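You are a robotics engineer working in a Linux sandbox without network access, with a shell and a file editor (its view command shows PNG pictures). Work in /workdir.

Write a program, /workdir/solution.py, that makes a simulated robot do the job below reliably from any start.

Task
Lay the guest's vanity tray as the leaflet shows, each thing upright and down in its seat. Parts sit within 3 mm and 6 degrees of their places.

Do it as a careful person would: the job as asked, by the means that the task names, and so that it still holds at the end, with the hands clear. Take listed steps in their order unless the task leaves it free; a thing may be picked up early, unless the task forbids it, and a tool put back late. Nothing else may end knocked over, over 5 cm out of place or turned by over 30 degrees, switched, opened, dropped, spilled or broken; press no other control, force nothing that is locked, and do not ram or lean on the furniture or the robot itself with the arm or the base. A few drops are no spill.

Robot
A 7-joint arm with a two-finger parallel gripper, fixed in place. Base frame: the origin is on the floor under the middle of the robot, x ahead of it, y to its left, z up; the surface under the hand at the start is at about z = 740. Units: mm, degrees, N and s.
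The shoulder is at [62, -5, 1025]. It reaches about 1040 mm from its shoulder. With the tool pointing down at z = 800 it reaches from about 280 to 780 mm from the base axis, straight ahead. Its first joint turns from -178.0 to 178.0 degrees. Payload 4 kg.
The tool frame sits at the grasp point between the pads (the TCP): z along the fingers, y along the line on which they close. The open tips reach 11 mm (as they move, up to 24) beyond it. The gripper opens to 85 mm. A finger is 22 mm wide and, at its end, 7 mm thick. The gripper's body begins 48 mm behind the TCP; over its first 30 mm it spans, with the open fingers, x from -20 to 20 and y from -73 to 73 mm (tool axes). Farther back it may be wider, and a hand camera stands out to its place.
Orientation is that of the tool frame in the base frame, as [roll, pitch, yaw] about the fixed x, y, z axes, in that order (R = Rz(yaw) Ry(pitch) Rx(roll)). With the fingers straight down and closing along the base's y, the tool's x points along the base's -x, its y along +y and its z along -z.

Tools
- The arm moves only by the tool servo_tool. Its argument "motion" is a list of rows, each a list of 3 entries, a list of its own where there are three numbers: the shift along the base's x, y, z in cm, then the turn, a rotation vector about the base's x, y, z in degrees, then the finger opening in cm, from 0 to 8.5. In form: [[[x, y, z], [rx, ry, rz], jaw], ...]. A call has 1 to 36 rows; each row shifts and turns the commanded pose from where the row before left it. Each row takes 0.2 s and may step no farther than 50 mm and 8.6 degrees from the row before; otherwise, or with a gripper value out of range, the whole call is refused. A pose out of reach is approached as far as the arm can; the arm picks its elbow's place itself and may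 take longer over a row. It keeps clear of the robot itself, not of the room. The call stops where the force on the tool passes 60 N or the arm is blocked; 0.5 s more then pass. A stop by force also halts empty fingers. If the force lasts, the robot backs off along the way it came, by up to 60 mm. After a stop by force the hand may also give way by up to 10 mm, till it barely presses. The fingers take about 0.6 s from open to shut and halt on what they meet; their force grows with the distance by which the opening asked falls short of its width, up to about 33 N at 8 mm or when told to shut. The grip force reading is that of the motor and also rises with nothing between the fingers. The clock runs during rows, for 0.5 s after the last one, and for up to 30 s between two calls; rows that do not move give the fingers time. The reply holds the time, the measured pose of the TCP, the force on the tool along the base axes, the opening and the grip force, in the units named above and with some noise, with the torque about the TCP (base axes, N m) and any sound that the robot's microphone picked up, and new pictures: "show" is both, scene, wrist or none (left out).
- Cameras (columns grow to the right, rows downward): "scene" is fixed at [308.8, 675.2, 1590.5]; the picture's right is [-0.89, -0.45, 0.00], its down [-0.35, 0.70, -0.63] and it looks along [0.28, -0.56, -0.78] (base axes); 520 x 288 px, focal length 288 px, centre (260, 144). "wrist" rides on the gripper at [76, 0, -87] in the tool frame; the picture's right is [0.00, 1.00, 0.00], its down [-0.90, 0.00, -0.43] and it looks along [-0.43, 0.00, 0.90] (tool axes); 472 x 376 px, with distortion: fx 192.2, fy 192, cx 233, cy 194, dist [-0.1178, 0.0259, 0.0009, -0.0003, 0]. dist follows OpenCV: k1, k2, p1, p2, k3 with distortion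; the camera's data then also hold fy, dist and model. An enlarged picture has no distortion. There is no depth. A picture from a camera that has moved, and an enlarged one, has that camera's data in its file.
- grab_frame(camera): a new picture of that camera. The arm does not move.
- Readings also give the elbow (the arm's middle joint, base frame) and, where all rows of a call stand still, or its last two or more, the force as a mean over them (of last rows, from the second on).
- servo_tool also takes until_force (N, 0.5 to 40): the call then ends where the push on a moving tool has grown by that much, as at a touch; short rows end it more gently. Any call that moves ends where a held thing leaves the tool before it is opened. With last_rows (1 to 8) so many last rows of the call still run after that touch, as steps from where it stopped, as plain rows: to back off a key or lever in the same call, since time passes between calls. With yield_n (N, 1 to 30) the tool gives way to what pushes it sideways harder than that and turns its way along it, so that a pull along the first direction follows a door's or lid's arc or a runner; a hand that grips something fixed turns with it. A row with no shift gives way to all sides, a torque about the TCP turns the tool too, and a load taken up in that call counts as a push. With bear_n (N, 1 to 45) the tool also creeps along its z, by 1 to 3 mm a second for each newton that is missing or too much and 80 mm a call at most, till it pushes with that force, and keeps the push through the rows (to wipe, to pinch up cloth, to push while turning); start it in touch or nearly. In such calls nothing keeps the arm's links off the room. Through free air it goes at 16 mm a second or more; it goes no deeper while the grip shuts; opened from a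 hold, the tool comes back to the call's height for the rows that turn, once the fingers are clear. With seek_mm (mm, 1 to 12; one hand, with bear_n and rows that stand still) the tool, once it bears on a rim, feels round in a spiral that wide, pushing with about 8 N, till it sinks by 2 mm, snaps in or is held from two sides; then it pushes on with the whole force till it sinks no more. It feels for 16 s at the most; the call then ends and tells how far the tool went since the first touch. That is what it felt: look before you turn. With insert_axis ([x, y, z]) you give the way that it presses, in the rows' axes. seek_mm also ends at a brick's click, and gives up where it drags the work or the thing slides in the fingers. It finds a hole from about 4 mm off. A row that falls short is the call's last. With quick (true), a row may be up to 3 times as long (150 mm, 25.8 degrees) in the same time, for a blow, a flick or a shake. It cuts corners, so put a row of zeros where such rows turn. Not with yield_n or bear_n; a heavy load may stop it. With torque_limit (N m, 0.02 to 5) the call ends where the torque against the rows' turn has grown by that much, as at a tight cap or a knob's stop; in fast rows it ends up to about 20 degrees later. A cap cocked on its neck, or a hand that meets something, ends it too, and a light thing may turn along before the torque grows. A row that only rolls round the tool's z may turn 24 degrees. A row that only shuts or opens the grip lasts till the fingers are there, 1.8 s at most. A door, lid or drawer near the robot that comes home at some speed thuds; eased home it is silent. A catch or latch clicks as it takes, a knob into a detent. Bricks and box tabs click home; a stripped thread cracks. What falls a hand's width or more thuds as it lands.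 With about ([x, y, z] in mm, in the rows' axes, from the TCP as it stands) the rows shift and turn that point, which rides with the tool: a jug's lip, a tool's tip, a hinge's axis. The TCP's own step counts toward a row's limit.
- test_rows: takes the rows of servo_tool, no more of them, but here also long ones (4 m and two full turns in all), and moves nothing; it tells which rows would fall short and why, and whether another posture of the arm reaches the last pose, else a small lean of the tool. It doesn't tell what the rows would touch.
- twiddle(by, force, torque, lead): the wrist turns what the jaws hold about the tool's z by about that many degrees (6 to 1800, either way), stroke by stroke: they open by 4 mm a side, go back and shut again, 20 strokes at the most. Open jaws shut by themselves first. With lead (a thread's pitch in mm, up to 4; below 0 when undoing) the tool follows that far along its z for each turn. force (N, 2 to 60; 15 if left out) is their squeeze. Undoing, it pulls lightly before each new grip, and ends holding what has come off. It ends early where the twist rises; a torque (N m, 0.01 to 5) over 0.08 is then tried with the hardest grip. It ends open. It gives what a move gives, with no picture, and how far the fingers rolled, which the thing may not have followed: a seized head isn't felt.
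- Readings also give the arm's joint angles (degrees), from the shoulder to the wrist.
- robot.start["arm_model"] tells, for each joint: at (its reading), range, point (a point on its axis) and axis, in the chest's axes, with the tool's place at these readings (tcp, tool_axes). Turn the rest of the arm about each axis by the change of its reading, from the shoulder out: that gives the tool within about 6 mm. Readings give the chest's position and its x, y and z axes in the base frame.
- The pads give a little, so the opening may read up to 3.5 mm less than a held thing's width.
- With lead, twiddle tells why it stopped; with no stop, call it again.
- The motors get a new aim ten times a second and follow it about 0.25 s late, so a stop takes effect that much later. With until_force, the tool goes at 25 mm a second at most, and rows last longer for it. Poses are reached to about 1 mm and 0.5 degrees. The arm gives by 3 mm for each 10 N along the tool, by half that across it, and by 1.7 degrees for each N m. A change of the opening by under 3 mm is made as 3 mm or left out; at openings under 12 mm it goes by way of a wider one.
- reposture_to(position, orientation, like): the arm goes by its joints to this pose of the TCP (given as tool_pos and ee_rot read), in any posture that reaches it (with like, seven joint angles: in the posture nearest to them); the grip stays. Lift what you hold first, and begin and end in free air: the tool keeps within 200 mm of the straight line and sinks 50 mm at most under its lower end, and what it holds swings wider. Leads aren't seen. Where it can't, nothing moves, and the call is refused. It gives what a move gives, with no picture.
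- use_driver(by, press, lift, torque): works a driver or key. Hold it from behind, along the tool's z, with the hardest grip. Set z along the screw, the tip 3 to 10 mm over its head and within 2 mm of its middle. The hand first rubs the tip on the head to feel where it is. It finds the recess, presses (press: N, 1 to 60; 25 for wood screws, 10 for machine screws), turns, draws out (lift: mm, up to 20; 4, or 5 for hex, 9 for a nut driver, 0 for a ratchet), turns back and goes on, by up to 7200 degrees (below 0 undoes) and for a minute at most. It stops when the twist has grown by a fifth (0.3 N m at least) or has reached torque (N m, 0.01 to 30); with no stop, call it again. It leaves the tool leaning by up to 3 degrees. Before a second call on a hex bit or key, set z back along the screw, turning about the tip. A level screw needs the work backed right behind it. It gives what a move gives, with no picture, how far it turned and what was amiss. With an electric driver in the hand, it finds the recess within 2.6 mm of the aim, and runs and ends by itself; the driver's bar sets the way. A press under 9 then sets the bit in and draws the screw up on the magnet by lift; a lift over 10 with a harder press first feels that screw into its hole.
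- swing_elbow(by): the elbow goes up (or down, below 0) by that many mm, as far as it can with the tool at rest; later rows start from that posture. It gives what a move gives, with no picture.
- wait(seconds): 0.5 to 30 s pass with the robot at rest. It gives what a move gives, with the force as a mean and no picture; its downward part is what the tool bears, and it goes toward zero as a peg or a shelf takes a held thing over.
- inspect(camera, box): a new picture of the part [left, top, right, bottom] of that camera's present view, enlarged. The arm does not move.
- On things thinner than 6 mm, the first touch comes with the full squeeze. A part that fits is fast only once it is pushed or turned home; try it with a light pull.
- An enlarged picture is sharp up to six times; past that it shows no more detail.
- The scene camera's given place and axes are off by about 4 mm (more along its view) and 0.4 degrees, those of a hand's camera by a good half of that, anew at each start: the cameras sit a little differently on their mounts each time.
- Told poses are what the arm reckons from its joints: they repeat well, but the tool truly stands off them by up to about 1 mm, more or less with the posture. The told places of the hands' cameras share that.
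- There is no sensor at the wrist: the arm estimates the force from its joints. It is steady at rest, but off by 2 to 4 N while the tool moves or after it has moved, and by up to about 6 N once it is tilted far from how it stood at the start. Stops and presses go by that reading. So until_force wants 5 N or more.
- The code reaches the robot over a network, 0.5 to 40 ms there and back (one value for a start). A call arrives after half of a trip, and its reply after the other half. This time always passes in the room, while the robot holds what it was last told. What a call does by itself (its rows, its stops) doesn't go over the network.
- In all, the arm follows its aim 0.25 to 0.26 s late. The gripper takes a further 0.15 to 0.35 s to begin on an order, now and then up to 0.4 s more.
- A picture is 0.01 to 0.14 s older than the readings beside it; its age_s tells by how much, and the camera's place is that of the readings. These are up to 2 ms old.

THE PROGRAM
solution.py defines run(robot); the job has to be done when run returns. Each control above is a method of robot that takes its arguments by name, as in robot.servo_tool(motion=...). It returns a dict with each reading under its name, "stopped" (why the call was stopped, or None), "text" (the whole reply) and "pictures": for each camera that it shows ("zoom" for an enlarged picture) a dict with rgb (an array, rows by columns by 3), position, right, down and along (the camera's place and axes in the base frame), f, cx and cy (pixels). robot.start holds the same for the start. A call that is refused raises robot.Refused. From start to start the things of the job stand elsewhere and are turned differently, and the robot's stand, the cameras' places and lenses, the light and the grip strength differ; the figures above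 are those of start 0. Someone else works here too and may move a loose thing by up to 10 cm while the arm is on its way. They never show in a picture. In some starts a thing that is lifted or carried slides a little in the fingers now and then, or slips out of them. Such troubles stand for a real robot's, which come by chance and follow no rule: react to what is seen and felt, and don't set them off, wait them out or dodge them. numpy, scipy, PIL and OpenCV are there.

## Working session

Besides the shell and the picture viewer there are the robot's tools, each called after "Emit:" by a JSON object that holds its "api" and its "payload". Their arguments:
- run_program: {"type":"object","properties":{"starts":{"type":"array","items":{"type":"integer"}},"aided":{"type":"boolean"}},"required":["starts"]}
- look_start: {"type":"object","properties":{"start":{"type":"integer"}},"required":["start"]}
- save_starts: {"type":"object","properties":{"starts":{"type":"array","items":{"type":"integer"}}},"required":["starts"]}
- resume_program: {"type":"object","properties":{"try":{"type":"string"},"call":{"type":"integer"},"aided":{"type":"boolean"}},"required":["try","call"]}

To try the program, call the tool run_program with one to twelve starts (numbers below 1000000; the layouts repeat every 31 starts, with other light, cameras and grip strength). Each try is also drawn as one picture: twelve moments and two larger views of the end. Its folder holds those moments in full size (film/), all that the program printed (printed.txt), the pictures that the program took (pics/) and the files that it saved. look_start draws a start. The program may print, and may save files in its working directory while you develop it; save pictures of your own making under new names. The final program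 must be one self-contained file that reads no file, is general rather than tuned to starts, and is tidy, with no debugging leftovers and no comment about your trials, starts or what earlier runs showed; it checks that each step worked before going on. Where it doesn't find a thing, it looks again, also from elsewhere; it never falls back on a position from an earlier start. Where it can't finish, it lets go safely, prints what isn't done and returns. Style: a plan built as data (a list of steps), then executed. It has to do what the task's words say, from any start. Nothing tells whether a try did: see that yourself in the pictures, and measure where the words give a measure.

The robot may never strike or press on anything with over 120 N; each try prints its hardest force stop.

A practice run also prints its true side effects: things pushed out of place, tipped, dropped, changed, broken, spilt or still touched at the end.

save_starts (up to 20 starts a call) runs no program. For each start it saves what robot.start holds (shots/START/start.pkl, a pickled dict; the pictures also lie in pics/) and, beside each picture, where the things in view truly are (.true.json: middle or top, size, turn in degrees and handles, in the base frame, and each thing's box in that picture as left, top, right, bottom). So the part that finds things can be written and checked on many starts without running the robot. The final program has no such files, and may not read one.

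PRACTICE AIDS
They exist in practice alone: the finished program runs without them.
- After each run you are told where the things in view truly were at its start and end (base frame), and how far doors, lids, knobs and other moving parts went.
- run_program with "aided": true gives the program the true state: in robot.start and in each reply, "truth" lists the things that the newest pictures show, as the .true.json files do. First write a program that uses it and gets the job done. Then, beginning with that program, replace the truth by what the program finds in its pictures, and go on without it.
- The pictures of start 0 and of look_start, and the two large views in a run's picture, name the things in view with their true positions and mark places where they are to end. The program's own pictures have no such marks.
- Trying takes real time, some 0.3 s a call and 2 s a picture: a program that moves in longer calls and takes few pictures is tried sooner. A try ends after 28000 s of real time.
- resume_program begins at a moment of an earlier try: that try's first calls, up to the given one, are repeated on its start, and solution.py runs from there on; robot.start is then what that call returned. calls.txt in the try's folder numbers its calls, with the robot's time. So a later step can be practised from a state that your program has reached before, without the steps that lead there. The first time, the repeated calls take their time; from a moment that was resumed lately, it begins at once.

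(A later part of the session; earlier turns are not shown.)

```bash
cd /workdir/dev; cat m4_arm.py m5_world.py
```

```text
# ---------------------------------------------------------------- moving

SHOULDER = np.array([60.0, 0.0, 1025.0])
UPPER_ARM, FOREARM, HAND_LENGTH = 420.8, 314.3, 309.5
TRAVEL_Z = 905.0        # the empty hand clears everything on the table at this height


def tool_axes(heading, lean=0.0):
    """Fingers down with the camera toward the heading, and leaning to point that way."""
    return turn(0, 0, heading) @ turn(0, -lean, 0) @ np.diag([1.0, -1.0, -1.0])


def bearing(hand):
    return np.degrees(np.arctan2(hand[1, 3], hand[0, 3] - SHOULDER[0]))


def twist(hand):
    """How far the last joint is turned at this pose, roughly."""
    x, y = hand[:3, 0], hand[:3, 1]
    return wrap(np.degrees(np.arctan2(x[1] + y[0], x[0] - y[1])) - bearing(hand))


def in_reach(hand):
    wrist = hand[:3, 3] - HAND_LENGTH * hand[:3, 2] - SHOULDER
    span = np.linalg.norm(wrist)
    if not 330 < span < 712 or np.hypot(wrist[0], wrist[1]) < 170 or abs(twist(hand)) > 140:
        return False
    dip = np.arccos((span ** 2 + FOREARM ** 2 - UPPER_ARM ** 2) / (2 * span * FOREARM))
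    forearm = np.cos(dip) * unit(wrist) - np.sin(dip) * unit(UP - wrist * wrist[2] / span ** 2)
    return forearm @ hand[:3, 2] > np.cos(np.radians(108))


def at_height(hand, z):
    """The pose above this one at height z, drawn toward the robot if that brings it into reach."""
    high = shifted(hand, (z - hand[2, 3]) * UP)
    inward = turn(0, 0, bearing(hand)) @ [-1, 0, 0]
    return next(filter(in_reach, (shifted(high, pull * inward) for pull in range(0, 41, 5))), high)


class Arm:
    def __init__(self, robot):
        self.robot = robot
        self.jaw = 85.0
        self.held = None    # the pose of what is held, in the tool frame
        self.read(robot.start)
        self.aim = self.hand

    def read(self, reply):
        self.hand = pose(reply["tool_pos"], Rotation.from_euler("xyz", reply["ee_rot"], degrees=True).as_matrix())
        self.opening, self.joints = reply["opening"], reply["joint angles"]
        self.force = np.linalg.norm(reply["force"])
        return reply["stopped"]

    def send(self, poses, **options):
        """Commands the hand through poses; tells why it was stopped, if it was."""
        rows = [[((b - a)[:3, 3] / 10).tolist(), rotvec(b[:3, :3] @ a[:3, :3].T).tolist(), self.jaw / 10]
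                for a, b in zip([self.aim] + poses, poses)]
        for first in range(0, len(rows), 36):
            stopped = self.read(self.robot.servo_tool(motion=rows[first:first + 36], **options))
            if stopped:
                break
        # Rows count from the commanded pose, which the hand meets only to a millimetre.
        self.aim = self.hand if stopped or self.miss(poses[-1]) > 2.5 else self.way(poses[-1], self.hand)[0](0.25)
        if self.held is not None and (self.opening < self.jaw + 1.5 or "left the tool" in (stopped or "")):
            self.held = None
            raise Mishap("the part slipped out of the fingers")
        return stopped

    def way(self, start, goal):
        """A straight way as a function of the share gone, and the turn on it; it never winds the last joint up."""
        wound = twist(start) if abs(twist(start)) < 150 else self.joints[6] + wrap(twist(start) - self.joints[6])
        swing = twist(goal) + bearing(goal) - wound - bearing(start)
        rest = rotvec(turn(0, 0, -swing) @ goal[:3, :3] @ start[:3, :3].T)

        def at(share):
            return pose(start[:3, 3] + share * (goal - start)[:3, 3],
                        turn(0, 0, share * swing) @ turn(*(share * rest)) @ start[:3, :3])
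        return at, abs(swing) + np.linalg.norm(rest)

    def glide(self, goal, stride=40.0, **options):
        """Moves straight to a pose with a soft start and end, by `stride` mm a row at most."""
        at, angle = self.way(self.aim, goal)
        need = max(np.linalg.norm((goal - self.aim)[:3, 3]) / stride, angle / 7.5)
        paces = [1.0]
        while sum(paces) / max(paces) < need or (len(paces) < 3 and need > 0.3):
            count = len(paces) + 1
            paces = [min(i + 1, count - i, 3) for i in range(count)]
        return self.send([at(share) for share in np.cumsum(paces) / sum(paces)], **options)

    def miss(self, goal):
        return max(np.linalg.norm((goal - self.hand)[:3, 3]), np.linalg.norm(rotvec(goal[:3, :3] @ self.hand[:3, :3].T)))

    def go(self, goal, stride=40.0, within_mm=2.0, **options):
        """Moves to a pose, and checks that it got there."""
        for _ in range(3):
            if self.glide(goal, stride, **options) or self.force > 14:
                raise Mishap("the arm met something on its way")
            if self.miss(goal) < within_mm:
                return
        if self.miss(goal) > 3:
            raise Mishap("the arm does not get where it should")

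    def rise_to(self, z, stride=25.0):
        if self.hand[2, 3] < z - 2:
            self.go(at_height(self.aim, z), stride, within_mm=3)

    def withdraw(self):
        """Lifts the hand over everything, and straightens the arm if it has drifted into a twisted posture."""
        if max(abs(self.joints[2]), abs(self.joints[4])) > 70 or self.joints[5] < 0:
            self.glide(at_height(self.aim, max(self.aim[2, 3], TRAVEL_Z + 90)), 25)
            heading = bearing(self.hand)
            self.read(self.robot.reposture_to(position=(turn(0, 0, heading) @ [520, 0, 1020]).tolist(),
                                              orientation=[180, 0, heading], like=[heading, 25, 0, 80, 0, 75, 0]))
            self.aim = self.hand
        self.rise_to(TRAVEL_Z)

    def park(self):
        """Takes the hand well clear of the table."""
        heading = bearing(self.hand)
        self.go(pose(turn(0, 0, heading) @ [500, 0, 1020], tool_axes(heading)), within_mm=10)

    def press(self, goal, force):
        """Lowers the hand to a pose and beyond till it meets that force, then eases off."""
        beyond = shifted(goal, -(1 + 0.6 * force) * UP)
        if not self.glide(beyond, 2.5, until_force=force):
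            self.aim = beyond
            self.ease_off(goal)

    def bear_down(self, goal, force):
        """Builds up a heavy push on what is at a pose, in stages, then eases off.

        Under such a load the arm gives outward, so the push is aimed a little inward.
        """
        for depth in (26, 31, 36):
            beyond = shifted(goal, depth * turn(0, 0, bearing(goal)) @ [-0.15, 0, -1])
            if self.glide(beyond, 2.5):
                return
            self.aim = beyond
            if self.force > force or (self.hand - goal)[2, 3] < -4:
                break
        self.ease_off(goal)

    def ease_off(self, goal):
        """Takes the push away, with the hand over a pose at the height that it has reached."""
        self.send([shifted(goal, (self.hand - goal)[2, 3] * UP)])

    def drag(self, start, end, force):
        """Sets the hand on what is at one pose, and draws it to another with about that force."""
        for goal, stride in ((start, 2.5), (end, 5)):
            beyond = shifted(goal, -0.9 * force * UP)
            if self.glide(beyond, stride, until_force=2 * force):
                return
            self.aim = beyond
        self.ease_off(end)

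    def feel_in(self, force):
        """Feels round for the seat on whose rim the held part bears, and pushes the part in."""
        self.send([self.aim] * 4, bear_n=force, seek_mm=2.5, insert_axis=[0, 0, -1])

    def grip(self, opening):
        self.jaw = float(np.clip(opening, 0, 85))
        self.send([self.aim])


# ---------------------------------------------------------------- knowing what stands where

SURVEY = [(520, azimuth) for azimuth in (-20, 10, 40)]
WIDER_SURVEY = [(600, -35), (600, 55), (400, 55), (400, 10), (400, -35), (650, 10)]
LEAFLET_SURVEY = [(680, 10, 70), (680, -15, 70), (680, 35, 70)]
WIDE_BOX = [63, 40, 403, 310]
FOUND, FAINT = 1.2, 1.0     # the merit from which a thing counts as spotted, at once and as a last resort
WRONG_COLOUR = -0.6         # the colour match below which a thing is not there


def ahead(points):
    return (points[..., 0] > 500) & (np.linalg.norm(points[..., :2], axis=-1) < 1250)


class World:
    """The poses of the things, and the looks that keep them up to date."""

    def __init__(self, robot, arm):
        self.robot, self.arm = robot, arm
        self.scene, self.wrist = (Camera(name, robot.start["pictures"][name]) for name in ("scene", "wrist"))
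        self.mount = inverse(arm.hand) @ self.picture_of(self.wrist, self.wrist.lens).told
        self.table = np.zeros((0, 2))   # the table top's outline
        self.places = {}        # name: pose
        self.laid = {}          # name: pose in the tray's frame, of the parts that are in their seats
        self.vague = set()      # parts that have fallen or sit askew, and are yet to be measured
        self.spots = []         # free, level places to set a part down
        self.tried = []         # points where a part has been set down
        self.bumps = []         # points where a finger met something unseen
        self.ledges = {}        # name: the height below which the fingers pinch something else along with that part

    def note(self, name, place):
        self.places[name] = place
        if name == TRAY:
            self.places.update({part: place @ local for part, local in self.laid.items()})

    def middle_of(self, name):
        return carry(self.places[name], THINGS[name].middle)

    def stands(self, name):
        """Whether a part is known to stand upright on the table or on a tray's floor."""
        return name not in self.vague and tilt_of(self.places[name]) < 1 and self.places[name][2, 3] < TABLE_Z + 8

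    def has_seat(self, step):
        """Whether what a part goes into is in its place."""
        return step.base == TRAY or step.base in self.laid

    def seat_of(self, step, yaw=0.0):
        return self.places[step.base] @ flat(*step.seat, yaw)

    def is_covered(self, name):
        """Whether a part that has been laid is hidden by the one that goes into it."""
        tops = [step for step in PLAN if step.base == name and step.part in self.places and self.has_seat(step)]
        return any(np.linalg.norm(carry(self.places[step.part] - self.seat_of(step), THINGS[step.part].middle)) < 30
                   for step in tops)

    def rise_of(self, step, place):
        """How high a part at this pose stands over its seat; infinite if it is not in line with it."""
        x, y, z = carry(place - self.seat_of(step), THINGS[step.part].middle)
        return z if np.hypot(x, y) < 4 and tilt_of(place) < 15 else np.inf

    def room(self, points, but=()):
        """How far points are from the floor and from the known things but some."""
        floor, gaps = FLOORS["slate"], [np.linalg.norm(points - bump, axis=1) - 5 for bump in self.bumps]
        for name, place in self.places.items():
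            thing, local = THINGS[name], carry(inverse(place), points)
            beyond = np.linalg.norm(local - thing.middle, axis=1).min() - thing.radius
            if name in STEPS and beyond < 5:
                floor = np.clip(carry(place, thing.hull)[:, 2].min(), TABLE_Z, floor)
            if name not in but and beyond < 60:
                gaps += [solid.distance(local) - (20 if name == LEAFLET else 0) for solid in thing.solids]
        return np.min(gaps + [points[:, 2] - floor], 0)

    def neighbours(self, name):
        """The parts within a finger's reach of this one that can be lifted by themselves, the nearest first."""
        hull, gaps = carry(self.places[name], THINGS[name].hull), {}
        bound = {part for part in self.laid if STEPS[part].tight or self.is_covered(part)}
        for other in set(STEPS) & set(self.places) - {name} - bound:
            local = carry(inverse(self.places[other]), hull)
            gaps[other] = min(solid.distance(local).min() for solid in THINGS[other].solids)
        return sorted((other for other in gaps if gaps[other] < 40), key=gaps.get)

    # -------- pictures

    def picture_of(self, camera, data):
        return Picture(camera, data, self.arm.hand, self.arm.opening)

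    def zoom(self, camera, box):
        return self.picture_of(camera, self.robot.inspect(camera=camera.name, box=box)["pictures"]["zoom"])

    def look_at(self, points, margin=30.0):
        """A picture from the hand that takes in these points."""
        lens, local = self.wrist.lens, carry(inverse(self.arm.hand @ self.mount), points)
        depth = np.maximum(local[:, 2:], 30)
        pixels = np.vstack([[lens["cx"], lens["cy"]] + lens["f"] * (local[:, :2] + m) / depth for m in (-margin, margin)])
        size = np.array(lens["rgb"].shape[1::-1])
        half = size * np.clip((np.ptp(pixels, axis=0) / size).max(), 0.36, 0.74) / 2
        middle = np.clip((pixels.min(0) + pixels.max(0)) / 2, half + 20, size - half - 20)
        return self.zoom(self.wrist, [int(v) for v in (*(middle - half), *(middle + half))])

    def look_at_thing(self, name, margin=30.0):
        return self.look_at(carry(self.places[name], THINGS[name].hull), margin)

    def view_from(self, radius, azimuth, lean=20):
        self.arm.withdraw()
        self.arm.go(pose(turn(0, 0, azimuth) @ [radius, 0, 1020], tool_axes(azimuth, lean)), 45, within_mm=10)
        picture = self.zoom(self.wrist, WIDE_BOX)
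        self.table = table_outline(picture, self.table)
        return picture

    def views_of(self, name, twists, margin, slants=(0,)):
        """Pictures of a thing from several sides, beginning with the nearest; a slant makes the view flatter."""
        self.arm.withdraw()
        middle, pictures = self.middle_of(name), []
        outward = turn(0, 0, bearing(pose(middle)))
        for turned in sorted(twists, reverse=bool(twist(self.arm.hand) > 0)):
            for slant, lean in product(slants, range(0, 51, 5)):
                axes = outward @ turn(0, -lean, 0) @ tool_axes(turned)
                back, lens = -axes @ turn(0, -slant, 0) @ self.mount[:3, 2], axes @ self.mount[:3, 3]
                hand = pose(middle + back * (TRAVEL_Z + lens[2] - middle[2]) / back[2] - lens, axes)
                if in_reach(hand) and self.room(carry(hand, hand_points(85)[0])).min() > 15:
                    self.arm.go(hand, within_mm=10)
                    pictures.append(self.look_at_thing(name, margin))
                    break
        if len(pictures) < 2:
            raise Mishap(f"the {name} cannot be viewed from two sides")
        return pictures

    # -------- searching

    def spot_all(self, pictures, names, fallen=False, allowed=None, least=FOUND):
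        """Finds those of these things that are missing, the surest first, so that no two take the same place."""
        def best(name):
            found = [pair for picture in pictures for pair in spot(
                picture, name, self.places, allowed or (lambda points: inset(self.table, points) > 8), fallen)]
            return max(found, key=lambda pair: pair[0], default=(0.0, None))

        first = {name: best(name) for name in names if name not in self.places}
        for rank, name in enumerate(sorted(first, key=lambda name: -first[name][0])):
            merit, place = best(name) if rank else first[name]
            if merit > least:
                self.note(name, place)

    def search(self, pictures, names, fallen):
        """Looks for things in the pictures, and from elsewhere for those that do not show."""
        self.spot_all(pictures, names, fallen)
        for view in WIDER_SURVEY:
            if set(names) - set(self.places):
                pictures = pictures + [self.view_from(*view)]
                self.spot_all(pictures[-1:], names, fallen)
        self.spot_all(pictures, names, fallen, least=FAINT)

    def survey(self):
        """Finds the table, the leaflet, the tray and the parts, and learns how the hand's camera sits."""
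        self.places = {}
        picture = self.picture_of(self.scene, self.scene.lens)
        self.table = table_outline(picture, self.table)
        self.spot_all([picture], [LEAFLET], allowed=ahead)
        pictures = [self.view_from(*view) for view in SURVEY]
        for view in LEAFLET_SURVEY:
            if LEAFLET not in self.places:
                self.spot_all([self.view_from(*view)], [LEAFLET], allowed=ahead)
        self.search(pictures, [TRAY] + [step.part for step in PLAN], False)
        if TRAY not in self.places:
            raise Mishap("the tray does not show")
        self.spots = free_spots(pictures)
        self.note(TRAY, calibrate(self.views_of(TRAY, (-80, 0, 80), 15), self.places[TRAY], self.places))

    def take_stock(self):
        """After a mishap, finds out anew where everything is."""
        pictures = [self.view_from(*view) for view in SURVEY]
        if TRAY not in self.places or not any(self.measure(picture, TRAY, 5) for picture in pictures):
            for name in [TRAY, *self.laid]:
                self.places.pop(name, None)
            self.search(pictures, [TRAY], False)
            if TRAY not in self.places:
                raise Mishap("the tray does not show")
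        self.spots = free_spots(pictures)
        for name in set(self.places) - {TRAY, LEAFLET} - set(self.laid) - self.vague:
            nearest = min(pictures, key=lambda p: np.linalg.norm(p.project(self.middle_of(name)) - p.centre))
            if not self.measure(nearest, name, 4):
                del self.places[name]
        self.review([step for step in PLAN if step.part in self.laid or step.part not in self.places])
        missing = [step.part for step in PLAN if step.part not in self.places]
        self.search(pictures, missing, True)
        self.vague.update(missing)

    def clutter_round(self, name):
        """Points, level with a flat part, where the floor that it lies on is not bare; none if it lies on something."""
        place, middle = self.places[name], self.middle_of(name)
        underside = carry(place, THINGS[name].hull)[:, 2].min()
        colour = min(("table", "slate"), key=lambda colour: abs(FLOORS[colour] - underside))
        ground, bare = bare_floor([self.view_from(*view) for view in SURVEY], colour)
        points = ground[~bare & (underside < FLOORS[colour] + 3)] * [1, 1, 0] + middle[2] * UP
        gaps = THINGS[name].solids[0].distance(carry(inverse(place), points))
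        return points[(gaps > 8) & (gaps < 150)]

    # -------- measuring

    def measure(self, picture, name, spread, *rivals):
        """Measures a thing at rest near its known place, or near a rival that fits better; tells whether it is there."""
        round_one = not THINGS[name].period and tilt_of(self.places[name]) < 10
        turned = 0 if round_one else min(spread, 50 * spread / THINGS[name].radius)
        fits = [fit_edges([picture], name, place, (spread, spread, 0, 0, 0, turned), self.places)
                for place in (self.places[name], *rivals)]
        fit = max(fits, key=lambda fit: fit.score + 0.02 * (fit is fits[0]))
        match = colour_match([picture], name, fit.pose, self.places)
        there = match > WRONG_COLOUR and fit.quality > np.interp(match, [-0.3, 0.15], [0.7, 0.45])
        if there:
            self.note(name, fit.pose)
        return there

    def floor_under(self, picture, name):
        """The height of what a part stands on, told by the colour round its foot."""
        place = self.places[name]
        ring = carry(place, Solid.ring(np.add(THINGS[name].solids[0].outline, 5), 3)[0])
        pixels = picture.project(ring[~picture.hidden(ring, self.places)])
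        columns, rows = np.round(pixels[picture.inside(pixels)]).astype(int).T
        odds = {colour: picture.odds(colour)[rows, columns].sum() for colour in FLOORS}
        odds["slate"] *= 2
        return FLOORS[max(odds, key=odds.get)] if max(odds.values()) > 3 else place[2, 3]

    def sight(self, name):
        """Looks at a part again, and follows it if it has been moved."""
        picture, place = self.look_at_thing(name), self.places[name]
        # A part that has been slid along itself still meets most of its old edges; its colour shows the shift.
        votes = open_votes(picture, name, self.places)[0]
        rivals = [shifted(place, (seen - place)[:3, 3] * [1, 1, 0])
                  for _, seen in match_outlines(picture, name, votes, self.middle_of(name), [place[:3, :3]])]
        if not self.measure(picture, name, 5, *rivals):
            before, stood = self.middle_of(name), self.stands(name)
            del self.places[name]
            picture = self.zoom(self.wrist, WIDE_BOX)
            self.spot_all([picture], [name], not stood, lambda points: np.linalg.norm(points - before, axis=-1) < 140)
            if name not in self.places:
                raise Mishap(f"the {name} is gone from its place")
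        if self.stands(name):
            lift = self.floor_under(picture, name) - self.places[name][2, 3]
            if abs(lift) > 0.3:
                self.places[name] = shifted(self.places[name], lift * UP)
                self.measure(picture, name, 3)

    def trace(self, name):
        """Measures, from all sides, a part that may lie any way."""
        thing = THINGS[name]
        pictures = self.views_of(name, (-125, -45, 45, 125), 60)
        fit = fit_any_way(pictures, name, self.places[name], self.places)
        place = fit.pose
        if fit.quality < 0.5 or colour_match(pictures, name, place, self.places) < WRONG_COLOUR:
            del self.places[name]
            raise Mishap(f"the {name} cannot be made out")
        if thing.solids[0].hole is not None:
            if abs(place[2, 2]) < 0.7:
                self.places[name] = place
                along = np.degrees(np.arctan2(place[1, 2], place[0, 2])) - bearing(place)
                pictures = self.views_of(name, np.clip(wrap(along + np.array([0, 180])), -125, 125), 30, (18, 9, 0))
            place = mouth_first(pictures, name, place, self.places)
        place = tidied(name, place)
        floor = min(FLOORS.values(), key=lambda z: abs(z - place[2, 3]))
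        if tilt_of(place) < 3 and abs(floor - place[2, 3]) < 2.5:
            place = thing.resting(*carry(place, thing.middle)[:2], floor, turn(0, 0, yaw_of(place)))
        self.places[name] = place
        self.vague.discard(name)

    def review(self, steps):
        """Gives views of the tray from three sides; keeps as laid only those of these parts that are in their seats."""
        pictures = self.views_of(TRAY, (-80, 0, 80), 25)
        spread = (3, 3, 0.7, 0.15, 0.15, 1)
        fits = [fit_edges([picture], TRAY, self.places[TRAY], spread, self.places) for picture in pictures]
        if min(fit.quality for fit in fits) < 0.4:
            raise Mishap("the tray is gone from its place")
        tray = np.mean([fit.pose for fit in fits], 0)
        self.note(TRAY, flat(*tray[:2, 3], TABLE_Z, yaw_of(tray)))
        for picture, fit in zip(pictures, fits):
            picture.told = self.places[TRAY] @ inverse(fit.pose) @ picture.told
        for step in reversed(steps):
            if not self.is_covered(step.part) and not self.seated(pictures, step):
                self.laid.pop(step.part, None)
                self.vague.add(step.part)
        return pictures

    def fit_freely(self, pictures, step):
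        """Measures a part that is in or over its seat, without taking it to be level and down."""
        name, seat, turned = step.part, self.seat_of(step), 2 if THINGS[step.part].period else 0
        askew = fit_edges(pictures, name, shifted(seat, 5 * UP), (4, 4, 4, 14, 14, turned), self.places)
        return max((fit_edges(pictures, name, guess, (3, 3, 4, 4, 4, turned), self.places)
                    for guess in (shifted(seat, 3 * UP), askew.pose)), key=lambda fit: fit.count * fit.score)

    def seated(self, pictures, step):
        """Notes a part as laid if the pictures show it in its seat, and not rather above it."""
        name, thing = step.part, THINGS[step.part]
        if not self.has_seat(step):
            return False
        seat, turned = self.seat_of(step), 1 if thing.period else 0
        snug = fit_edges(pictures, name, seat, (step.play / 2, step.play / 2, 0, 0, 0, turned), self.places)
        free = self.fit_freely(pictures, step)
        match, sharp = colour_match(pictures, name, snug.pose, self.places), max(snug.quality, free.quality) > 0.5
        perched = step.base != TRAY and match > 0
        if match < WRONG_COLOUR or not (sharp or perched):
            self.places.pop(name, None)
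            return False
        better = free.count * free.score > (1.0 if step.tight else 1.5) * snug.count * snug.score
        raised = better and carry(free.pose - seat, thing.middle)[2] > 2.5
        self.places[name] = free.pose if raised or snug.quality < 0.5 else snug.pose
        return sharp and self.accept(step)

    def accept(self, step):
        """Notes a part as laid if its measured pose is that of its seat."""
        if not self.has_seat(step):
            return False
        seat, thing = self.seat_of(step), THINGS[step.part]
        off = inverse(seat) @ self.places[step.part]
        x, y, z = carry(off, thing.middle) - thing.middle
        turned = abs(wrap(yaw_of(off), thing.period)) if thing.period else 0
        if np.hypot(x, y) > 2.2 or z > 2.2 or max(tilt_of(off), turned) > 5:
            return False
        self.places[step.part] = seat @ flat(*np.clip([x, y], -step.play, step.play), 0, yaw_of(off))
        self.laid[step.part] = inverse(self.places[TRAY]) @ self.places[step.part]
        self.vague.discard(step.part)
        return True
```

```bash
cd /workdir/dev; head -c 29000 m6_job.py
```

```text
# ---------------------------------------------------------------- choosing a grasp

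CORNERS = [flat(42, -47, 22, 45), flat(-42, 47, 22, 45)]    # in the tray's frame: its rim bears a strip laid there


@dataclass
class Grasp:
    grip: np.ndarray    # the hand's pose in the part's frame
    width: float        # the part's width between the fingers
    opening: float      # the opening on the way down
    target: np.ndarray  # the part's pose when it is let go; None if it is to be tipped over in the fingers


def seat_grip(step, heading, lean):
    """The hand's pose in the frame of a part that is to go into its seat."""
    axes = tool_axes(heading, lean)
    back = min((THINGS[step.part].height - step.tips) / 2, 15)
    height = step.tips + 11 * abs(axes[2, 0]) - back * axes[2, 2]
    return pose(height * UP - (tip_reach(step.width) - back) * axes[:, 2], axes)


def crowding(world, hand, opening, but):
    """The cost of bringing the hand straight down to a pose."""
    if not in_reach(hand) or not in_reach(at_height(hand, TRAVEL_Z)):
        return np.inf
    points, margins = hand_points(opening)
    points = carry(hand, points)
    gap = (world.room(np.vstack([points + rise * UP for rise in (0, 15, 35, 60)]), but) - np.tile(margins, 4)).min()
    return max(6 - gap, 0) + 20 * max(-gap, 0) + abs(twist(hand)) / 60 + max(abs(twist(hand)) - 100, 0) / 10


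def best_opening(world, hand, width, but):
    """The cost of taking a part with the hand at this pose, and the opening for it."""
    return min((crowding(world, hand, min(width + extra, 85), but) + (24 - extra) / 5, min(width + extra, 85))
               for extra in (24, 12))


def grasp_for_seat(world, step):
    """The grasp with the most room at both ends, the least lean and the best view of the seat; None if none will do."""
    thing, place = THINGS[step.part], world.places[step.part]
    headings = (step.across - 90, step.across + 90) if thing.period else range(0, 360, 15)
    seat = world.seat_of(step)
    foot = carry(seat, Solid.ring(thing.solids[0].outline, 8)[0] + (step.depth + 1) * UP)
    screens = {name: p for name, p in world.places.items() if name not in (step.part, step.base)}
    options = []
    for lean in (0, 5, 10, 15, 20, 25, 30, 35, -10, -20):
        takes, puts = [], []
        for heading in headings:
            grip = seat_grip(step, heading, lean)
            takes.append((*best_opening(world, place @ grip, step.width, [step.part]), heading))
            hidden = hidden_from((seat @ grip @ world.mount)[:3, 3], foot, screens).mean()
            puts.append((crowding(world, seat @ grip, step.width + 8, [step.part, step.base]) + 15 * hidden, heading))
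        (take_cost, opening, heading), (put_cost, put_heading) = min(takes), min(puts)
        grasp = Grasp(seat_grip(step, heading, lean), step.width, opening, world.seat_of(step, put_heading - heading))
        options.append((take_cost + put_cost + abs(lean) / 3, grasp))
    cost, grasp = min(options, key=lambda pair: pair[0])
    return grasp if cost < 60 else None


def resting_place(world, name, grip, width, tilts):
    """The cost and the pose of the best free spot for a part in this grip; `tilts` gives each tilt its cost."""
    thing, options = THINGS[name], [(np.inf, None)]
    source = (world.places[name] if name in world.places else world.arm.hand)[:3, 3]
    lean = np.degrees(np.arctan2(grip[2, 0], -grip[2, 2]))
    for (x, y, z), border in world.spots:
        bother = np.hypot(x - source[0], y - source[1]) / 100 + abs(np.hypot(x, y) - 560) / 30
        bother += 4 * sum(np.hypot(x - point[0], y - point[1]) < 60 for point in world.tried)
        if z == TABLE_Z and not thing.period:
            bother += 3 + max(170 - inset(world.table, np.array([x, y])), 0) / 10     # it might roll off
        for tilt, penalty in tilts.items():
            for turned in range(-135, 136, 45) if abs(wrap(lean + tilt)) <= 75 else ():
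                axes = tool_axes(bearing(flat(x, y, z)) + turned, lean + tilt) @ grip[:3, :3].T
                target = thing.resting(x, y, z, axes)
                cost = penalty + bother + abs(wrap(lean + tilt)) / 10 + 5 * unit(target[:2, 3]) @ axes[:2, 2]
                cost += 20 * np.any(thing.solids[0].distance(carry(inverse(target), border)) < 5)
                if cost < options[-1][0] and world.room(carry(target, thing.hull) + 15 * UP, [name]).min() > 10:
                    cost += crowding(world, target @ grip, min(width + 12, 85), [name])
                    if cost < options[-1][0]:
                        options.append((cost, target))
    return options[-1]


def grips_round(thing, headings):
    """Grips on a part from all sides, each with its width, its depth, and the cost of each tilt at release."""
    holds = [(solid, (solid.z0 + solid.z1) / 2) for solid in thing.solids[-2:]]
    holds += [(solid, solid.z1 - 8) for solid in thing.solids if solid.z1 - solid.z0 > 60 and solid.hole is None]
    for (solid, height), heading in product(holds, headings):
        centre, width = height * UP, 2 * np.broadcast_to(solid.outline, 2)[int(heading % 180 == 0)]
        steady = [tilt for tilt in (15, 30, 45, 60) if tilt < 0.75 * thing.tipping(heading)]
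        tilts = {0: 0, 90: 45, -90: 45, **{side * tilt: 10 + tilt / 2 for tilt in steady for side in (1, -1)}}
        for lean in range(-180, 180, 15) if width < 82 else ():
            axes = tool_axes(heading, lean)
            body = (thing.hull - centre) @ axes
            behind = -body[(np.abs(body[:, 0]) < 20) & (np.abs(body[:, 1]) > width / 2 - 5), 2].min(initial=0)
            for back in (14, 9, 5, 2, -width / 12):
                grip = pose(centre - (tip_reach(width) - back) * axes[:, 2], axes)
                fingers = carry(grip, hand_points(width)[0])
                if behind + back < FINGER_LENGTH and all(other is solid or other.distance(fingers).min() > 1
                                                         for other in thing.solids):
                    yield grip, width, back, tilts


def grasp_for_table(world, name):
    """A grasp that takes a part from wherever it lies to a free spot, upright or a step nearer to that."""
    thing, place = THINGS[name], world.places[name]
    takes = []
    for grip, width, back, tilts in grips_round(thing, range(0, 360, 90 if thing.period or tilt_of(place) > 10 else 30)):
        hand = place @ grip
        _, slope, steepness = hand[2, :3]
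        if steepness < -0.45 and abs(slope) < 0.65 and lowest_tip(hand, width) > world.ledges.get(name, 0):
            cost, opening = best_opening(world, hand, width, [])
            cost += crowding(world, hand, width, [name]) + (14 - back) + 10 * (1 + steepness) + 150 / width
            takes.append((cost, opening, grip, width, tilts))
    options = [(160, None)]
    for take_cost, opening, grip, width, tilts in sorted(takes, key=lambda take: take[0]):
        if take_cost < options[-1][0]:
            cost, target = resting_place(world, name, grip, width, tilts)
            if take_cost + cost < options[-1][0]:
                options.append((take_cost + cost, Grasp(grip, width, opening, target)))
    return options[-1][1]


def across_corner(world, name, grip, width):
    """The pose of a thin part, held by its edges, on the rim across a free corner of the tray; None if there is none."""
    thing, options = THINGS[name], [(60, None)]
    for corner, flipped in product(CORNERS, (0, 180)):
        place = world.places[TRAY] @ corner
        axes = turn(0, 0, yaw_of(place) + flipped) @ turn(-90 * np.sign(grip[1, 2]), 0, 0)
        target = thing.resting(*place[:3, 3], axes)
        untried = all(np.linalg.norm(point - place[:3, 3]) > 30 for point in world.tried)
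        if untried and world.room(carry(target, thing.hull) + 3 * UP, [name]).min() > 0:
            options.append((crowding(world, target @ grip, width + 12, [name]), target))
    return min(options, key=lambda pair: pair[0])[1]


def grasp_by_edges(world, name, place):
    """The cost of a grasp across the long edges of a thin part that lies on its face, and the grasp if one will do.

    The very tips hold it poorly, so where they cannot reach past its underside, it is first taken to where they can.
    """
    middle, options = carry(place, THINGS[name].middle), [(85, None)]
    for side, past in product((1, -1), (6, -1)):
        axes = tool_axes(yaw_of(place) + 90 - 90 * side, side * np.degrees(np.arcsin(place[2, 0])))
        body = (carry(place, THINGS[name].hull) - middle) @ axes
        width = np.ptp(body[:, 1])
        hand = pose(middle + (body[:, 2].max() + past - tip_reach(width)) * axes[:, 2], axes)
        cost, opening = best_opening(world, hand, width, [name])
        cost += crowding(world, hand, width, [name]) if past > 0 else 25
        if cost < options[-1][0]:
            grip = inverse(place) @ hand
            options.append((cost, Grasp(grip, width, opening, None if past > 0 else across_corner(world, name, grip, width))))
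    return options[-1]


def way_out(world, name, clutter):
    """The shift by a free way that leaves the most room at the edges of a part on its face; None if there is none."""
    thing, options = THINGS[name], [(85, None)]
    for length, heading in product((15, 30, 50, 80, 120), range(0, 360, 15)):
        shift = turn(0, 0, heading) @ [length, 0, 0]
        way = [shifted(world.places[name], share * shift) for share in (0.25, 0.5, 0.75, 1)]
        swept = np.any([thing.solids[0].distance(carry(inverse(place), clutter)) < 0 for place in way], 0)
        fingers = carry(way[-1], [-10 * UP, (thing.height + 10) * UP])
        gap = np.linalg.norm(clutter[:, None] - fingers, axis=-1).min(initial=25)
        cost = 3 * swept.sum() + 3 * (25 - gap) + length / 15
        if cost < options[-1][0] and all(world.room(carry(place, thing.hull) + 2 * UP, [name]).min() > 0 for place in way):
            cost += grasp_by_edges(world, name, way[-1])[0]
            if cost < options[-1][0]:
                options.append((cost, shift))
    return options[-1][1]


def pointing_at(point):
    """The hand's pose with the shut finger tips on a point, as upright as the reach allows."""
    leans = [tool_axes(bearing(pose(point)), lean) for lean in (0, 5, 10, 15, 20)]
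    hands = [pose(point - tip_reach(0) * axes[:, 2], axes) for axes in leans]
    return next(filter(in_reach, hands), hands[-1])


# ---------------------------------------------------------------- the job

THIN = 10.0     # a part thinner than this shows the camera only its edge, and hides how it slides in the fingers


class Job:
    def __init__(self, robot):
        self.arm = Arm(robot)
        self.world = World(robot, self.arm)
        self.part = None        # the part that was taken last
        self.pressed = set()    # the tight parts that have been pressed home
        self.unchecked = False  # whether a part has been taken since the whole tray was checked

    def approach(self, name, grasp):
        """Brings the open fingers down round a part, looking again on the way; tells whether it stayed in its place."""
        arm, world, planned = self.arm, self.world, self.world.places[name]
        hand = planned @ grasp.grip
        clear = carry(planned, THINGS[name].hull)[:, 2].max() - lowest_tip(hand, grasp.opening) + 8
        arm.withdraw()
        arm.jaw = grasp.opening
        for rise in (max(TRAVEL_Z - hand[2, 3], clear), clear):
            hand = world.places[name] @ grasp.grip
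            arm.go(at_height(hand, hand[2, 3] + rise))
            before = world.middle_of(name)
            world.sight(name)
            change = inverse(planned) @ world.places[name]
            if np.linalg.norm(change[:3, 3]) > 14 or np.linalg.norm(rotvec(change[:3, :3])) > 12:
                return False
        if np.linalg.norm(world.middle_of(name) - before) > 3:
            return False
        hand = world.places[name] @ grasp.grip
        if arm.miss(shifted(hand, clear * UP)) > 2.5:
            arm.go(shifted(hand, clear * UP), 10)
        if arm.glide(hand, 5, until_force=8) and arm.miss(hand) > 3:
            world.bumps += list(carry(arm.hand, hand_points(arm.opening)[0][:18]))
            world.vague.add(name)
            raise Mishap(f"the fingers met something on the way to the {name}")
        return True

    def take(self, name, grasp):
        """Closes the fingers, which centre and square the part, and checks that they hold it."""
        arm, world = self.arm, self.world
        arm.grip(grasp.width - 10)
        if arm.opening > grasp.width + 2:
            world.ledges[name] = min(lowest_tip(arm.hand, arm.opening) + 6, RIM_Z)
        if not -4.5 < arm.opening - grasp.width <= 2:
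            world.vague.add(name)
            raise Mishap(f"the fingers did not close on the {name}")
        off = inverse(world.places.pop(name) @ grasp.grip) @ arm.hand
        self.part, arm.held = name, inverse(grasp.grip @ pose(off[:3, 3] * [1, 0, 1], turn(0, rotvec(off[:3, :3])[1], 0)))
        world.laid.pop(name, None)
        self.pressed.discard(name)
        world.bumps, world.ledges = [], {}
        self.unchecked = True

    def carry_over(self, goal, least):
        """Carries the held part to at least so far above a pose of the hand, and no higher than it must."""
        arm = self.arm
        points = np.vstack([carry(arm.held, THINGS[self.part].hull), hand_points(arm.opening)[0]])
        lowest = max(arm.hand[2, 3] + 25, goal[2, 3] + least)
        for z in [lowest, *np.arange(lowest + 8, 1000, 8)]:
            start, end = at_height(arm.aim, z), at_height(goal, z)
            at = arm.way(start, end)[0]
            if all(self.world.room(carry(at(share), points)).min() > 18 for share in np.linspace(0, 1, 40)):
                break
        arm.go(start, 15)
        arm.go(end, 28)

    def let_go(self):
        """Opens the fingers and draws them up clear of the part."""
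        arm = self.arm
        place, arm.held = arm.hand @ arm.held, None
        self.world.places[self.part] = place
        arm.grip(arm.opening + 10)
        if arm.opening > arm.jaw + 2:
            arm.grip(arm.opening + 10)
        top = carry(place, THINGS[self.part].hull)[:, 2].max()
        arm.rise_to(arm.hand[2, 3] + top - lowest_tip(arm.hand, arm.opening) + 15, 12)
        arm.jaw = 85.0

    def set_down(self, target):
        """Sets the held part down on a free spot."""
        arm = self.arm
        goal = target @ inverse(arm.held)
        self.world.tried.append(target[:3, 3])
        try:
            self.carry_over(goal, 25)
            arm.go(shifted(goal, 15 * UP), 12, until_force=10)
        except Mishap:
            self.world.tried += 10 * [target[:3, 3]]
            raise
        arm.press(goal, 6)
        if arm.opening < THIN:
            self.let_sink(goal)
        self.let_go()
        self.world.vague.add(self.part)

    def free_hand(self):
        """Gets rid of what the fingers hold without dropping it, and lifts the hand."""
        arm = self.arm
        if arm.held is not None:
            arm.withdraw()
            grip = inverse(arm.held)
            target = resting_place(self.world, self.part, grip, arm.opening, {0: 0, 90: 45, -90: 45})[1]
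            if target is None:
                arm.glide(shifted(arm.aim, (TABLE_Z - arm.aim[2, 3]) * UP), 5, until_force=8)
                self.let_go()
                self.world.vague.add(self.part)
            else:
                self.set_down(target)
        elif arm.hand[2, 3] < TRAVEL_Z - 20:
            arm.grip(max(arm.opening + 10, arm.jaw))
        arm.withdraw()
        arm.jaw = 85.0

    def tip_over(self, step):
        """Changes from a thin part's edges to its faces: the fingers point upward, and it falls onto the lower one."""
        arm, by_edges = self.arm, self.arm.held
        outward, axes = flat(0, 0, 0, bearing(arm.hand)), tool_axes(-90 if by_edges[1, 2] * by_edges[2, 2] > 0 else 90)
        hanging = outward @ pose((560, 0, 1020), axes)
        arm.rise_to(TRAVEL_Z, 15)
        arm.go(hanging, 28, within_mm=10)
        arm.go(outward @ pose((780, 0, 1100), turn(0, -115, 0) @ axes), 15, within_mm=10)
        arm.held = None
        arm.grip(arm.opening + 8)
        arm.grip(0)
        if arm.opening > step.width / 2:
            arm.held = inverse(pose(tip_reach(step.width) * UP, tool_axes(0))) if arm.opening < THIN else by_edges
        arm.go(hanging, 15, within_mm=10)

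    def measure_held(self, picture, taken):
        """Measures how the part sits in the fingers: as it was taken, slid down, or slid and turned."""
        name, hand = self.part, self.arm.hand
        guesses = [(0, (1.2, 0.6, 0.6, 0, 0, 0.3), 0), (4, (3, 0.6, 5, 0, 0, 0.3), 0.03), (8, (4, 1, 6, 1, 6, 1), 0.15)]
        if self.arm.opening < THIN:
            guesses = [(0, (0, 0.6, 0, 0, 0, 0.5), 0)]
        fits = [(fit_edges([picture], name, shifted(hand @ taken, -slid * UP), spread, self.world.places, hand), doubt)
                for slid, spread, doubt in guesses]
        fit = max(fits, key=lambda pair: pair[0].score - pair[1])[0]
        if fit.quality < 0.4:
            raise Mishap(f"the {name} does not show in the fingers")
        self.arm.held = inverse(hand) @ fit.pose

    def aim(self, step, taken):
        """Measures the held part and the tray in one picture; gives the hand's pose that seats the part."""
        arm, world, thing = self.arm, self.world, THINGS[step.part]
        both = [carry(place, thing.hull) for place in (arm.hand @ arm.held, world.seat_of(step))]
        picture = world.look_at(np.vstack(both), 40)
        self.measure_held(picture, taken)
        world.places[step.part] = arm.hand @ arm.held
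        there = world.measure(picture, TRAY, 2) or world.measure(picture, TRAY, 6)
        yaw = yaw_of(inverse(world.seat_of(step)) @ world.places.pop(step.part))
        if not there:
            raise Mishap("the tray is gone from its place")
        return world.seat_of(step, np.round(yaw / thing.period) * thing.period if thing.period else yaw) @ inverse(arm.held)

    def line_up(self, step, taken):
        """Hovers just over the seat till the held part is in line with it; gives the hand's pose that seats the part."""
        arm, goal = self.arm, self.aim(step, taken)
        for _ in range(3):
            arm.glide(shifted(goal, (step.depth + (10 if step.width < THIN else 5)) * UP), 5, until_force=10)
            goal = self.aim(step, taken)
            if arm.miss(shifted(goal, (arm.hand - goal)[2, 3] * UP)) < 1.2:
                break
        return goal

    def put(self, step, grasp):
        """Brings the held part over its seat, lines it up, and lowers it till it is down."""
        arm, taken = self.arm, self.arm.held
        self.carry_over(grasp.target @ inverse(taken), step.depth + 14)
        for attempt in range(4):
            goal = self.line_up(step, taken)
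            tips = carry(goal, hand_points(arm.opening)[0][:18])
            spare = min((rise for rise in np.arange(0, 9, 0.5) if self.world.room(tips + rise * UP).min() > 1), default=9)
            if spare:
                arm.glide(shifted(goal, spare * UP), 2.5, until_force=8)
            else:
                arm.press(goal, 8)
            if (arm.hand - goal)[2, 3] > spare + 2:
                goal = self.aim(step, taken)
                short = (arm.hand - goal)[2, 3] - spare
                if 2 < short < step.depth - 2:
                    arm.press(shifted(arm.aim, -short * UP), 15)
                elif short > 2 and attempt:
                    arm.feel_in(10)
            short = (arm.hand - goal)[2, 3] - spare
            if short < (step.depth - 3 if step.width < THIN or step.tight or attempt == 3 else 2.2):
                if spare > 2:
                    self.let_sink(goal)
                return
            arm.rise_to(goal[2, 3] + step.depth + 8, 5)
        raise Mishap(f"the {step.part} does not go into its seat")

    def let_sink(self, goal):
        """Lets a part drop the last bit between the fingers, and squares it with a second pinch."""
        arm = self.arm
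        seat, width, arm.held = goal @ arm.held, arm.opening, None
        arm.grip(width + 6)
        arm.grip(width - 3)
        arm.held = inverse(arm.hand) @ seat

    def tamp(self, step, point, force):
        """Presses with the shut finger tips on a point of a part, given from the middle of its seat."""
        arm, seat = self.arm, self.world.seat_of(step)
        goal = pointing_at(seat[:3, 3] + point)
        clear = seat[2, 3] + THINGS[step.part].height + tip_reach(0) + 15
        arm.grip(0)
        arm.go(at_height(goal, clear), 15)
        arm.glide(shifted(goal, 2 * UP), 4, until_force=10)
        arm.bear_down(goal, force)
        arm.rise_to(clear)
        arm.jaw = 85.0

    def press_home(self, step):
        """Presses a tight part home by its knob, and again while it stands high: on its high side if it is cocked."""
        world, thing = self.world, THINGS[step.part]
        brim, place = thing.solids[1], world.seat_of(step)
        for _ in range(4):
            if tilt_of(place) < 2.5:
                self.tamp(step, thing.height * UP, 40)
            else:
                self.tamp(step, brim.z1 * UP - brim.outline * unit(place[:3, 2] * [1, 1, 0]), 25)
            place = world.fit_freely(world.review([step]), step).pose
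            if step.part not in world.places or not 1.3 < world.rise_of(step, place) < step.depth:
                break
        self.pressed.add(step.part)

    def wants_pressing(self, step):
        """Whether a tight part sits in the mouth of its seat, and has not been pressed home yet."""
        world, name = self.world, step.part
        return (step.tight and name not in self.pressed and name in world.places and world.has_seat(step)
                and world.rise_of(step, world.places[name]) < step.depth)

    def is_done(self, step):
        return step.part in self.world.laid and not self.wants_pressing(step)

    def centre(self, step, released):
        """While a part sits off the middle of a roomy seat, pinches it, slides it there, and looks again."""
        arm, world = self.arm, self.world
        for _ in range(3):
            seat = world.seat_of(step)
            off = (world.places.get(step.part, seat) - seat)[:3, 3]
            if step.play < 2 or abs(off[2]) > 1 or not 1.2 < np.linalg.norm(off) < 5:
                return
            arm.jaw = step.width + 10
            arm.go(at_height(released, TRAVEL_Z))
            arm.go(shifted(released, 20 * UP), 20)
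            if arm.glide(released, 5, until_force=8) and arm.miss(released) > 3:
                raise Mishap(f"the fingers met something on the way to the {step.part}")
            arm.grip(step.width - 3)
            arm.glide(shifted(arm.aim, -off), until_force=8)
            released = arm.aim
            arm.grip(step.width + 10)
            arm.rise_to(released[2, 3] + 25, 12)
            arm.jaw = 85.0
            world.review([step])

    def slide_clear(self, name):
        """Draws a part that lies on its face into the open, with the shut finger tips on it; tells whether it could."""
        arm, world = self.arm, self.world
        world.bumps, world.ledges = [], {}
        shift = way_out(world, name, world.clutter_round(name))
        if shift is None:
            return False
        middle = world.middle_of(name) + STEPS[name].width / 2 * UP
        start, end = pointing_at(middle), pointing_at(middle + shift)
        arm.jaw = 0.0
        arm.go(at_height(start, TRAVEL_Z))
        arm.go(shifted(start, 10 * UP), 20, until_force=10)
        world.vague.add(name)
        arm.drag(start, end, 8)
        world.places[name] = shifted(world.places[name], (arm.hand - start)[:3, 3] * [1, 1, 0])
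        arm.withdraw()
        arm.jaw = 85.0
        return True

    def move_aside(self, name):
        """Works a part toward standing upright on a free spot; tells whether there is room to take it."""
        world = self.world
        if name in world.vague:
            world.trace(name)
        on_its_face = STEPS[name].width < THIN and abs(world.places[name][2, 1]) > 0.64
        grasp = grasp_by_edges(world, name, world.places[name])[1] if on_its_face else grasp_for_table(world, name)
        if on_its_face and (grasp is None or name in world.ledges):
            return self.slide_clear(name)
        if grasp and self.approach(name, grasp):
            self.take(name, grasp)
            if grasp.target is None:
                self.tip_over(STEPS[name])
                self.free_hand()
            else:
                self.set_down(grasp.target)
        elif grasp:
            world.vague.add(name)
        return grasp is not None

    def fetch(self, step):
        """Takes a part to its seat and checks it there, or first stands it up or makes room for it."""
        world, name = self.world, step.part
        grasp = grasp_for_seat(world, step) if world.stands(name) else None
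        if grasp is None:
            if not any(self.move_aside(part) for part in [name, *world.neighbours(name)]):
                world.vague.add(name)
                raise Mishap(f"there is no room to take the {name}")
        elif self.approach(name, grasp):
            self.take(name, grasp)
            self.put(step, grasp)
            released = self.arm.aim
            self.let_go()
            world.laid[name] = inverse(world.places[TRAY]) @ world.places[name]
            if not self.wants_pressing(step):
                world.review([step])
                self.centre(step, released)

    def lay(self, step):
        """Works on a step till it is done."""
        world, name = self.world, step.part
        for _ in range(16):
            if name not in world.places:
                raise Mishap(f"the {name} does not show")
            if name in world.vague:
                world.trace(name)
                world.accept(step)
            elif self.wants_pressing(step):
                self.press_home(step)
            else:
                self.fetch(step)
            if self.is_done(step):
                return
        raise Mishap(f"the {name} could not be seated")

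    def attempt(self, action, *arguments):
        """Runs an action, and tells whether it went without a mishap."""
        try:
            action(*arguments)
        except (Mishap, self.arm.robot.Refused, LookupError, ValueError, cv2.error) as mishap:
            print(f"Trouble: {mishap}.")
            return False
        return True

    def afresh(self, action):
        """Runs an action with the hand free, a few times if need be; tells whether it worked."""
        return any(self.attempt(self.free_hand) and self.attempt(action) for _ in range(5))


def run(robot):
    job = Job(robot)
    world, tries = job.world, dict.fromkeys(STEPS, 7)
    ready = job.afresh(world.survey)
    while ready:
        due = next((step for step in PLAN if not job.is_done(step)), None)
        if due and tries[due.part]:
            tries[due.part] -= 1
            worked = job.attempt(job.lay, due)
        elif job.unchecked:
            job.unchecked = False
            worked = job.attempt(world.review, [step for step in PLAN if step.part in world.laid])
        else:
            break
        ready = worked or job.afresh(world.take_stock)
    job.afresh(job.arm.park)
    undone = [step.part for step in PLAN if not job.is_done(step)]
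    print(f"Not laid: {', '.join(undone)}." if undone else "The tray is laid.")
```

```bash
cd /workdir/dev; tail -c +29001 m6_job.py; cat chk.py; cat drops.py; cat h185.py; cat mkres.py
```

```text
# reads lines: start, then x y z yaw of tray, strip, rest, soap, lotion, jar, stopper, pumice, cup (as reported)
import sys, numpy as np
S=[('strip',0,-7,764,1),('rest',-50,51,758,1),('soap',-50,51,766,1),('lotion',3,51,787,0),('jar',59,51,782,0),('stopper',59,51,825,0),('pumice',42,-56,760,1),('cup',-50,-56,788,0)]
for line in sys.stdin:
    if not line.strip(): continue
    g=[[float(v) for v in p.split()] for p in line.split('|')]; x,y,yaw=g[1]; c,s=np.cos(np.radians(yaw)),np.sin(np.radians(yaw)); out=[]; ok=True
    for (n,u,v,z,turned),p in zip(S,g[2:]):
        e=np.hypot(p[0]-x-c*u+s*v,p[1]-y-s*u-c*v); a=abs((p[3]-yaw+90)%180-90) if turned else 0
        ok&=e<=3 and a<=6 and abs(p[2]-z)<=1; out.append('%s %.1f/%d/%d'%(n,e,p[2]-z,a))
    print(int(g[0][0]),'OK ' if ok and len(out)==8 else 'BAD',' '.join(out))


# ======== development: drops made on purpose, to practise the recovery
_DROP = dict(parts=None, p=0.5, far=0.0, tilt=45)
_put1 = Job.put
def _put(self, step, grasp):
    arm = self.arm
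    if 'rng' not in _ST: _ST['rng'] = np.random.default_rng(int(abs(self.world.places[TRAY][0, 3]) * 7 + _DROP.get('seed', 0))); _ST['dropped'] = set()
    rng = _ST['rng']; name = step.part
    if name not in _ST['dropped'] and (_DROP['parts'] is None or any(n in name for n in _DROP['parts'])):
        _ST['dropped'].add(name)
        if rng.random() < _DROP['p']:
            h = rng.uniform(30, 65); a = rng.uniform(0, 2 * np.pi); t = rng.uniform(_DROP.get('least', 0), _DROP['tilt']) * (rng.random() < 0.8 or 'least' in _DROP) * ('strip' not in name or _DROP.get('striptilt', 0))
            if rng.random() < _DROP['far']:
                goal = grasp.target @ inverse(arm.held); share = rng.uniform(0.3, 1)
                z = max(arm.hand[2, 3], goal[2, 3]) + 100
                arm.rise_to(z); arm.go(arm.way(arm.aim, at_height(goal, z))[0](share), within_mm=10); t = 0
                pts = np.vstack([carry(arm.held, THINGS[name].hull), hand_points(arm.opening)[0]])
                while self.world.room(carry(shifted(arm.aim, -5 * UP), pts)).min() > 30: arm.aim = shifted(arm.aim, -5 * UP)
                g, arm.aim = arm.aim, arm.hand; arm.go(g, within_mm=10)
            else:
                arm.rise_to(arm.hand[2, 3] + h, 15)
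                ax = arm.aim[:3, :3] @ ([np.sign(np.cos(a)), 0, 0] if 'strip' in name else [np.cos(a), np.sin(a), 0])
                g = pose(arm.aim[:3, 3], turn(*(t * ax)) @ arm.aim[:3, :3])
                if not in_reach(g): g = pose(arm.aim[:3, 3], turn(*(-t * ax)) @ arm.aim[:3, :3])
                if in_reach(g): arm.go(g, within_mm=10)
            _p('   NOTE DROP', name, 'h', round(h), 'tilt', round(t))
            arm.held = None; arm.grip(arm.opening + (25 if t else 4)); arm.send([arm.aim] * 3)
            raise Mishap('dropped on purpose')
    return _put1(self, step, grasp)
Job.put = _put

_sa0 = World.spot_all
def _sa(self, pictures, names, *a, **k):
    if _DROP.get('noleaf') and pictures[0].camera.name == 'scene': return
    return _sa0(self, pictures, names, *a, **k)
World.spot_all = _sa

_take1 = Job.take
def _take(self, name, grasp):
    _take1(self, name, grasp)
    w = self.world
    if _DROP.get('tray') and 'traymoved' not in _ST:
        if 'when' not in _ST: _ST['when'] = np.random.default_rng(int(abs(w.places[TRAY][0, 3]) * 7)).integers(0, 8)
        if name == PLAN[_ST['when']].part:
            _ST['traymoved'] = 1; rng = np.random.default_rng(int(abs(w.places[TRAY][1, 3]) * 7)); a = rng.uniform(0, 6.3); d = rng.uniform(15, 80)
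            w.note(TRAY, shifted(w.places[TRAY] @ flat(0, 0, 0, rng.uniform(-10, 10)), [d * np.cos(a), d * np.sin(a), 0]))
            grasp.target = shifted(grasp.target, [d * np.cos(a), d * np.sin(a), 0])
            _p('   NOTE tray belief moved', name, round(d))
Job.take = _take

_aim1 = Job.aim
def _aim(self, step, taken):
    g = _aim1(self, step, taken)
    if _DROP.get('soapoff') and step.part == 'guest soap':
        a = self.world.seat_of(step)[0, 3] // 3 if 'sa' not in _ST else _ST['sa']; _ST['sa'] = a
        g = shifted(g, _DROP['soapoff'] * np.array([np.cos(a), np.sin(a), 0]))
    return g
Job.aim = _aim

_put2 = Job.put
def _put3(self, step, grasp):
    if any(n in step.part for n in _DROP.get('mouth', ())) and ('mouthed', step.part) not in _ST:
        _ST['mouthed', step.part] = 1; arm = self.arm; taken = arm.held
        rng = np.random.default_rng(int(abs(self.world.places[TRAY][0, 3]) // 3) + 1000 * len(step.part) + _DROP.get('seed', 0)); a = rng.uniform(0, 6.3)
        self.carry_over(grasp.target @ inverse(taken), step.depth + 14)
        goal = self.line_up(step, taken); d = np.array([np.cos(a), np.sin(a), 0]); r = rng.uniform(0, 1) ** 2 * _DROP['off']
        arm.glide(shifted(arm.aim, r * d + 4 * UP), 4, until_force=8); _p('   NOTE DROP over seat', step.part, round(r, 1))
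        arm.held = None; arm.grip(arm.opening + 6); arm.send([arm.aim] * 3)
        raise Mishap('dropped on purpose')
    return _put2(self, step, grasp)
Job.put = _put3

_lay1 = Job.lay
def _lay(self, step):
    if _DROP.get('only') and step is PLAN[_DROP['only']]: raise SystemError('enough')
    return _lay1(self, step)
Job.lay = _lay
_run1 = run
def run(robot):
    try: _run1(robot)
    except SystemError: print('enough')
def run(robot):
    job = _state(robot); world = job.world; step = PLAN[3]; tries = 7
    try:
        ready = job.afresh(world.take_stock)
        while ready and tries and not job.is_done(step):
            tries -= 1
            ready = job.attempt(job.lay, step) or job.afresh(world.take_stock)
        job.afresh(job.arm.park)
        print('done', job.is_done(step))
    finally:
        for v in _LOG:
            v['pic'] = dict(v['pic']); v['pic']['rgb'] = cv2.imencode('.png', v['pic']['rgb'])[1]
        _pk.dump(_LOG, open('log.pkl', 'wb'))
# builds a resume harness: state of start 52 + the body given in a file
from lib import *
import sys,os
L=loadrun(sys.argv[2]); v=L[int(sys.argv[3])]
R=lambda m: 'np.array(%s)'%np.round(m,6).tolist()
s='''
def _state(robot):
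    st = dict(robot.start); st['pictures'] = {c: robot.grab_frame(camera=c)['pictures'][c] for c in ('scene', 'wrist')}
    if 'tool_pos' not in st: st.update({k: x for k, x in robot.wait(seconds=0.5).items() if k != 'pictures'})
    r = _Rob(robot); r.start = st; job = Job(r); w = job.world
    w.wrist.offset = %s; w.wrist.tint = %s; w.table = %s
    w.places = {%s}
    w.laid = {%s}
    job.arm.jaw = job.arm.opening
    return job
'''%(R(v['offset']),R(v['tint']),R(v['table']),', '.join(f'{n!r}: {R(p)}' for n,p in v['places'].items()),', '.join(f'{n!r}: {R(p)}' for n,p in v['laid'].items()))
os.system('bash build.sh')
open('../solution.py','a').write(s+open(sys.argv[1]).read())
```

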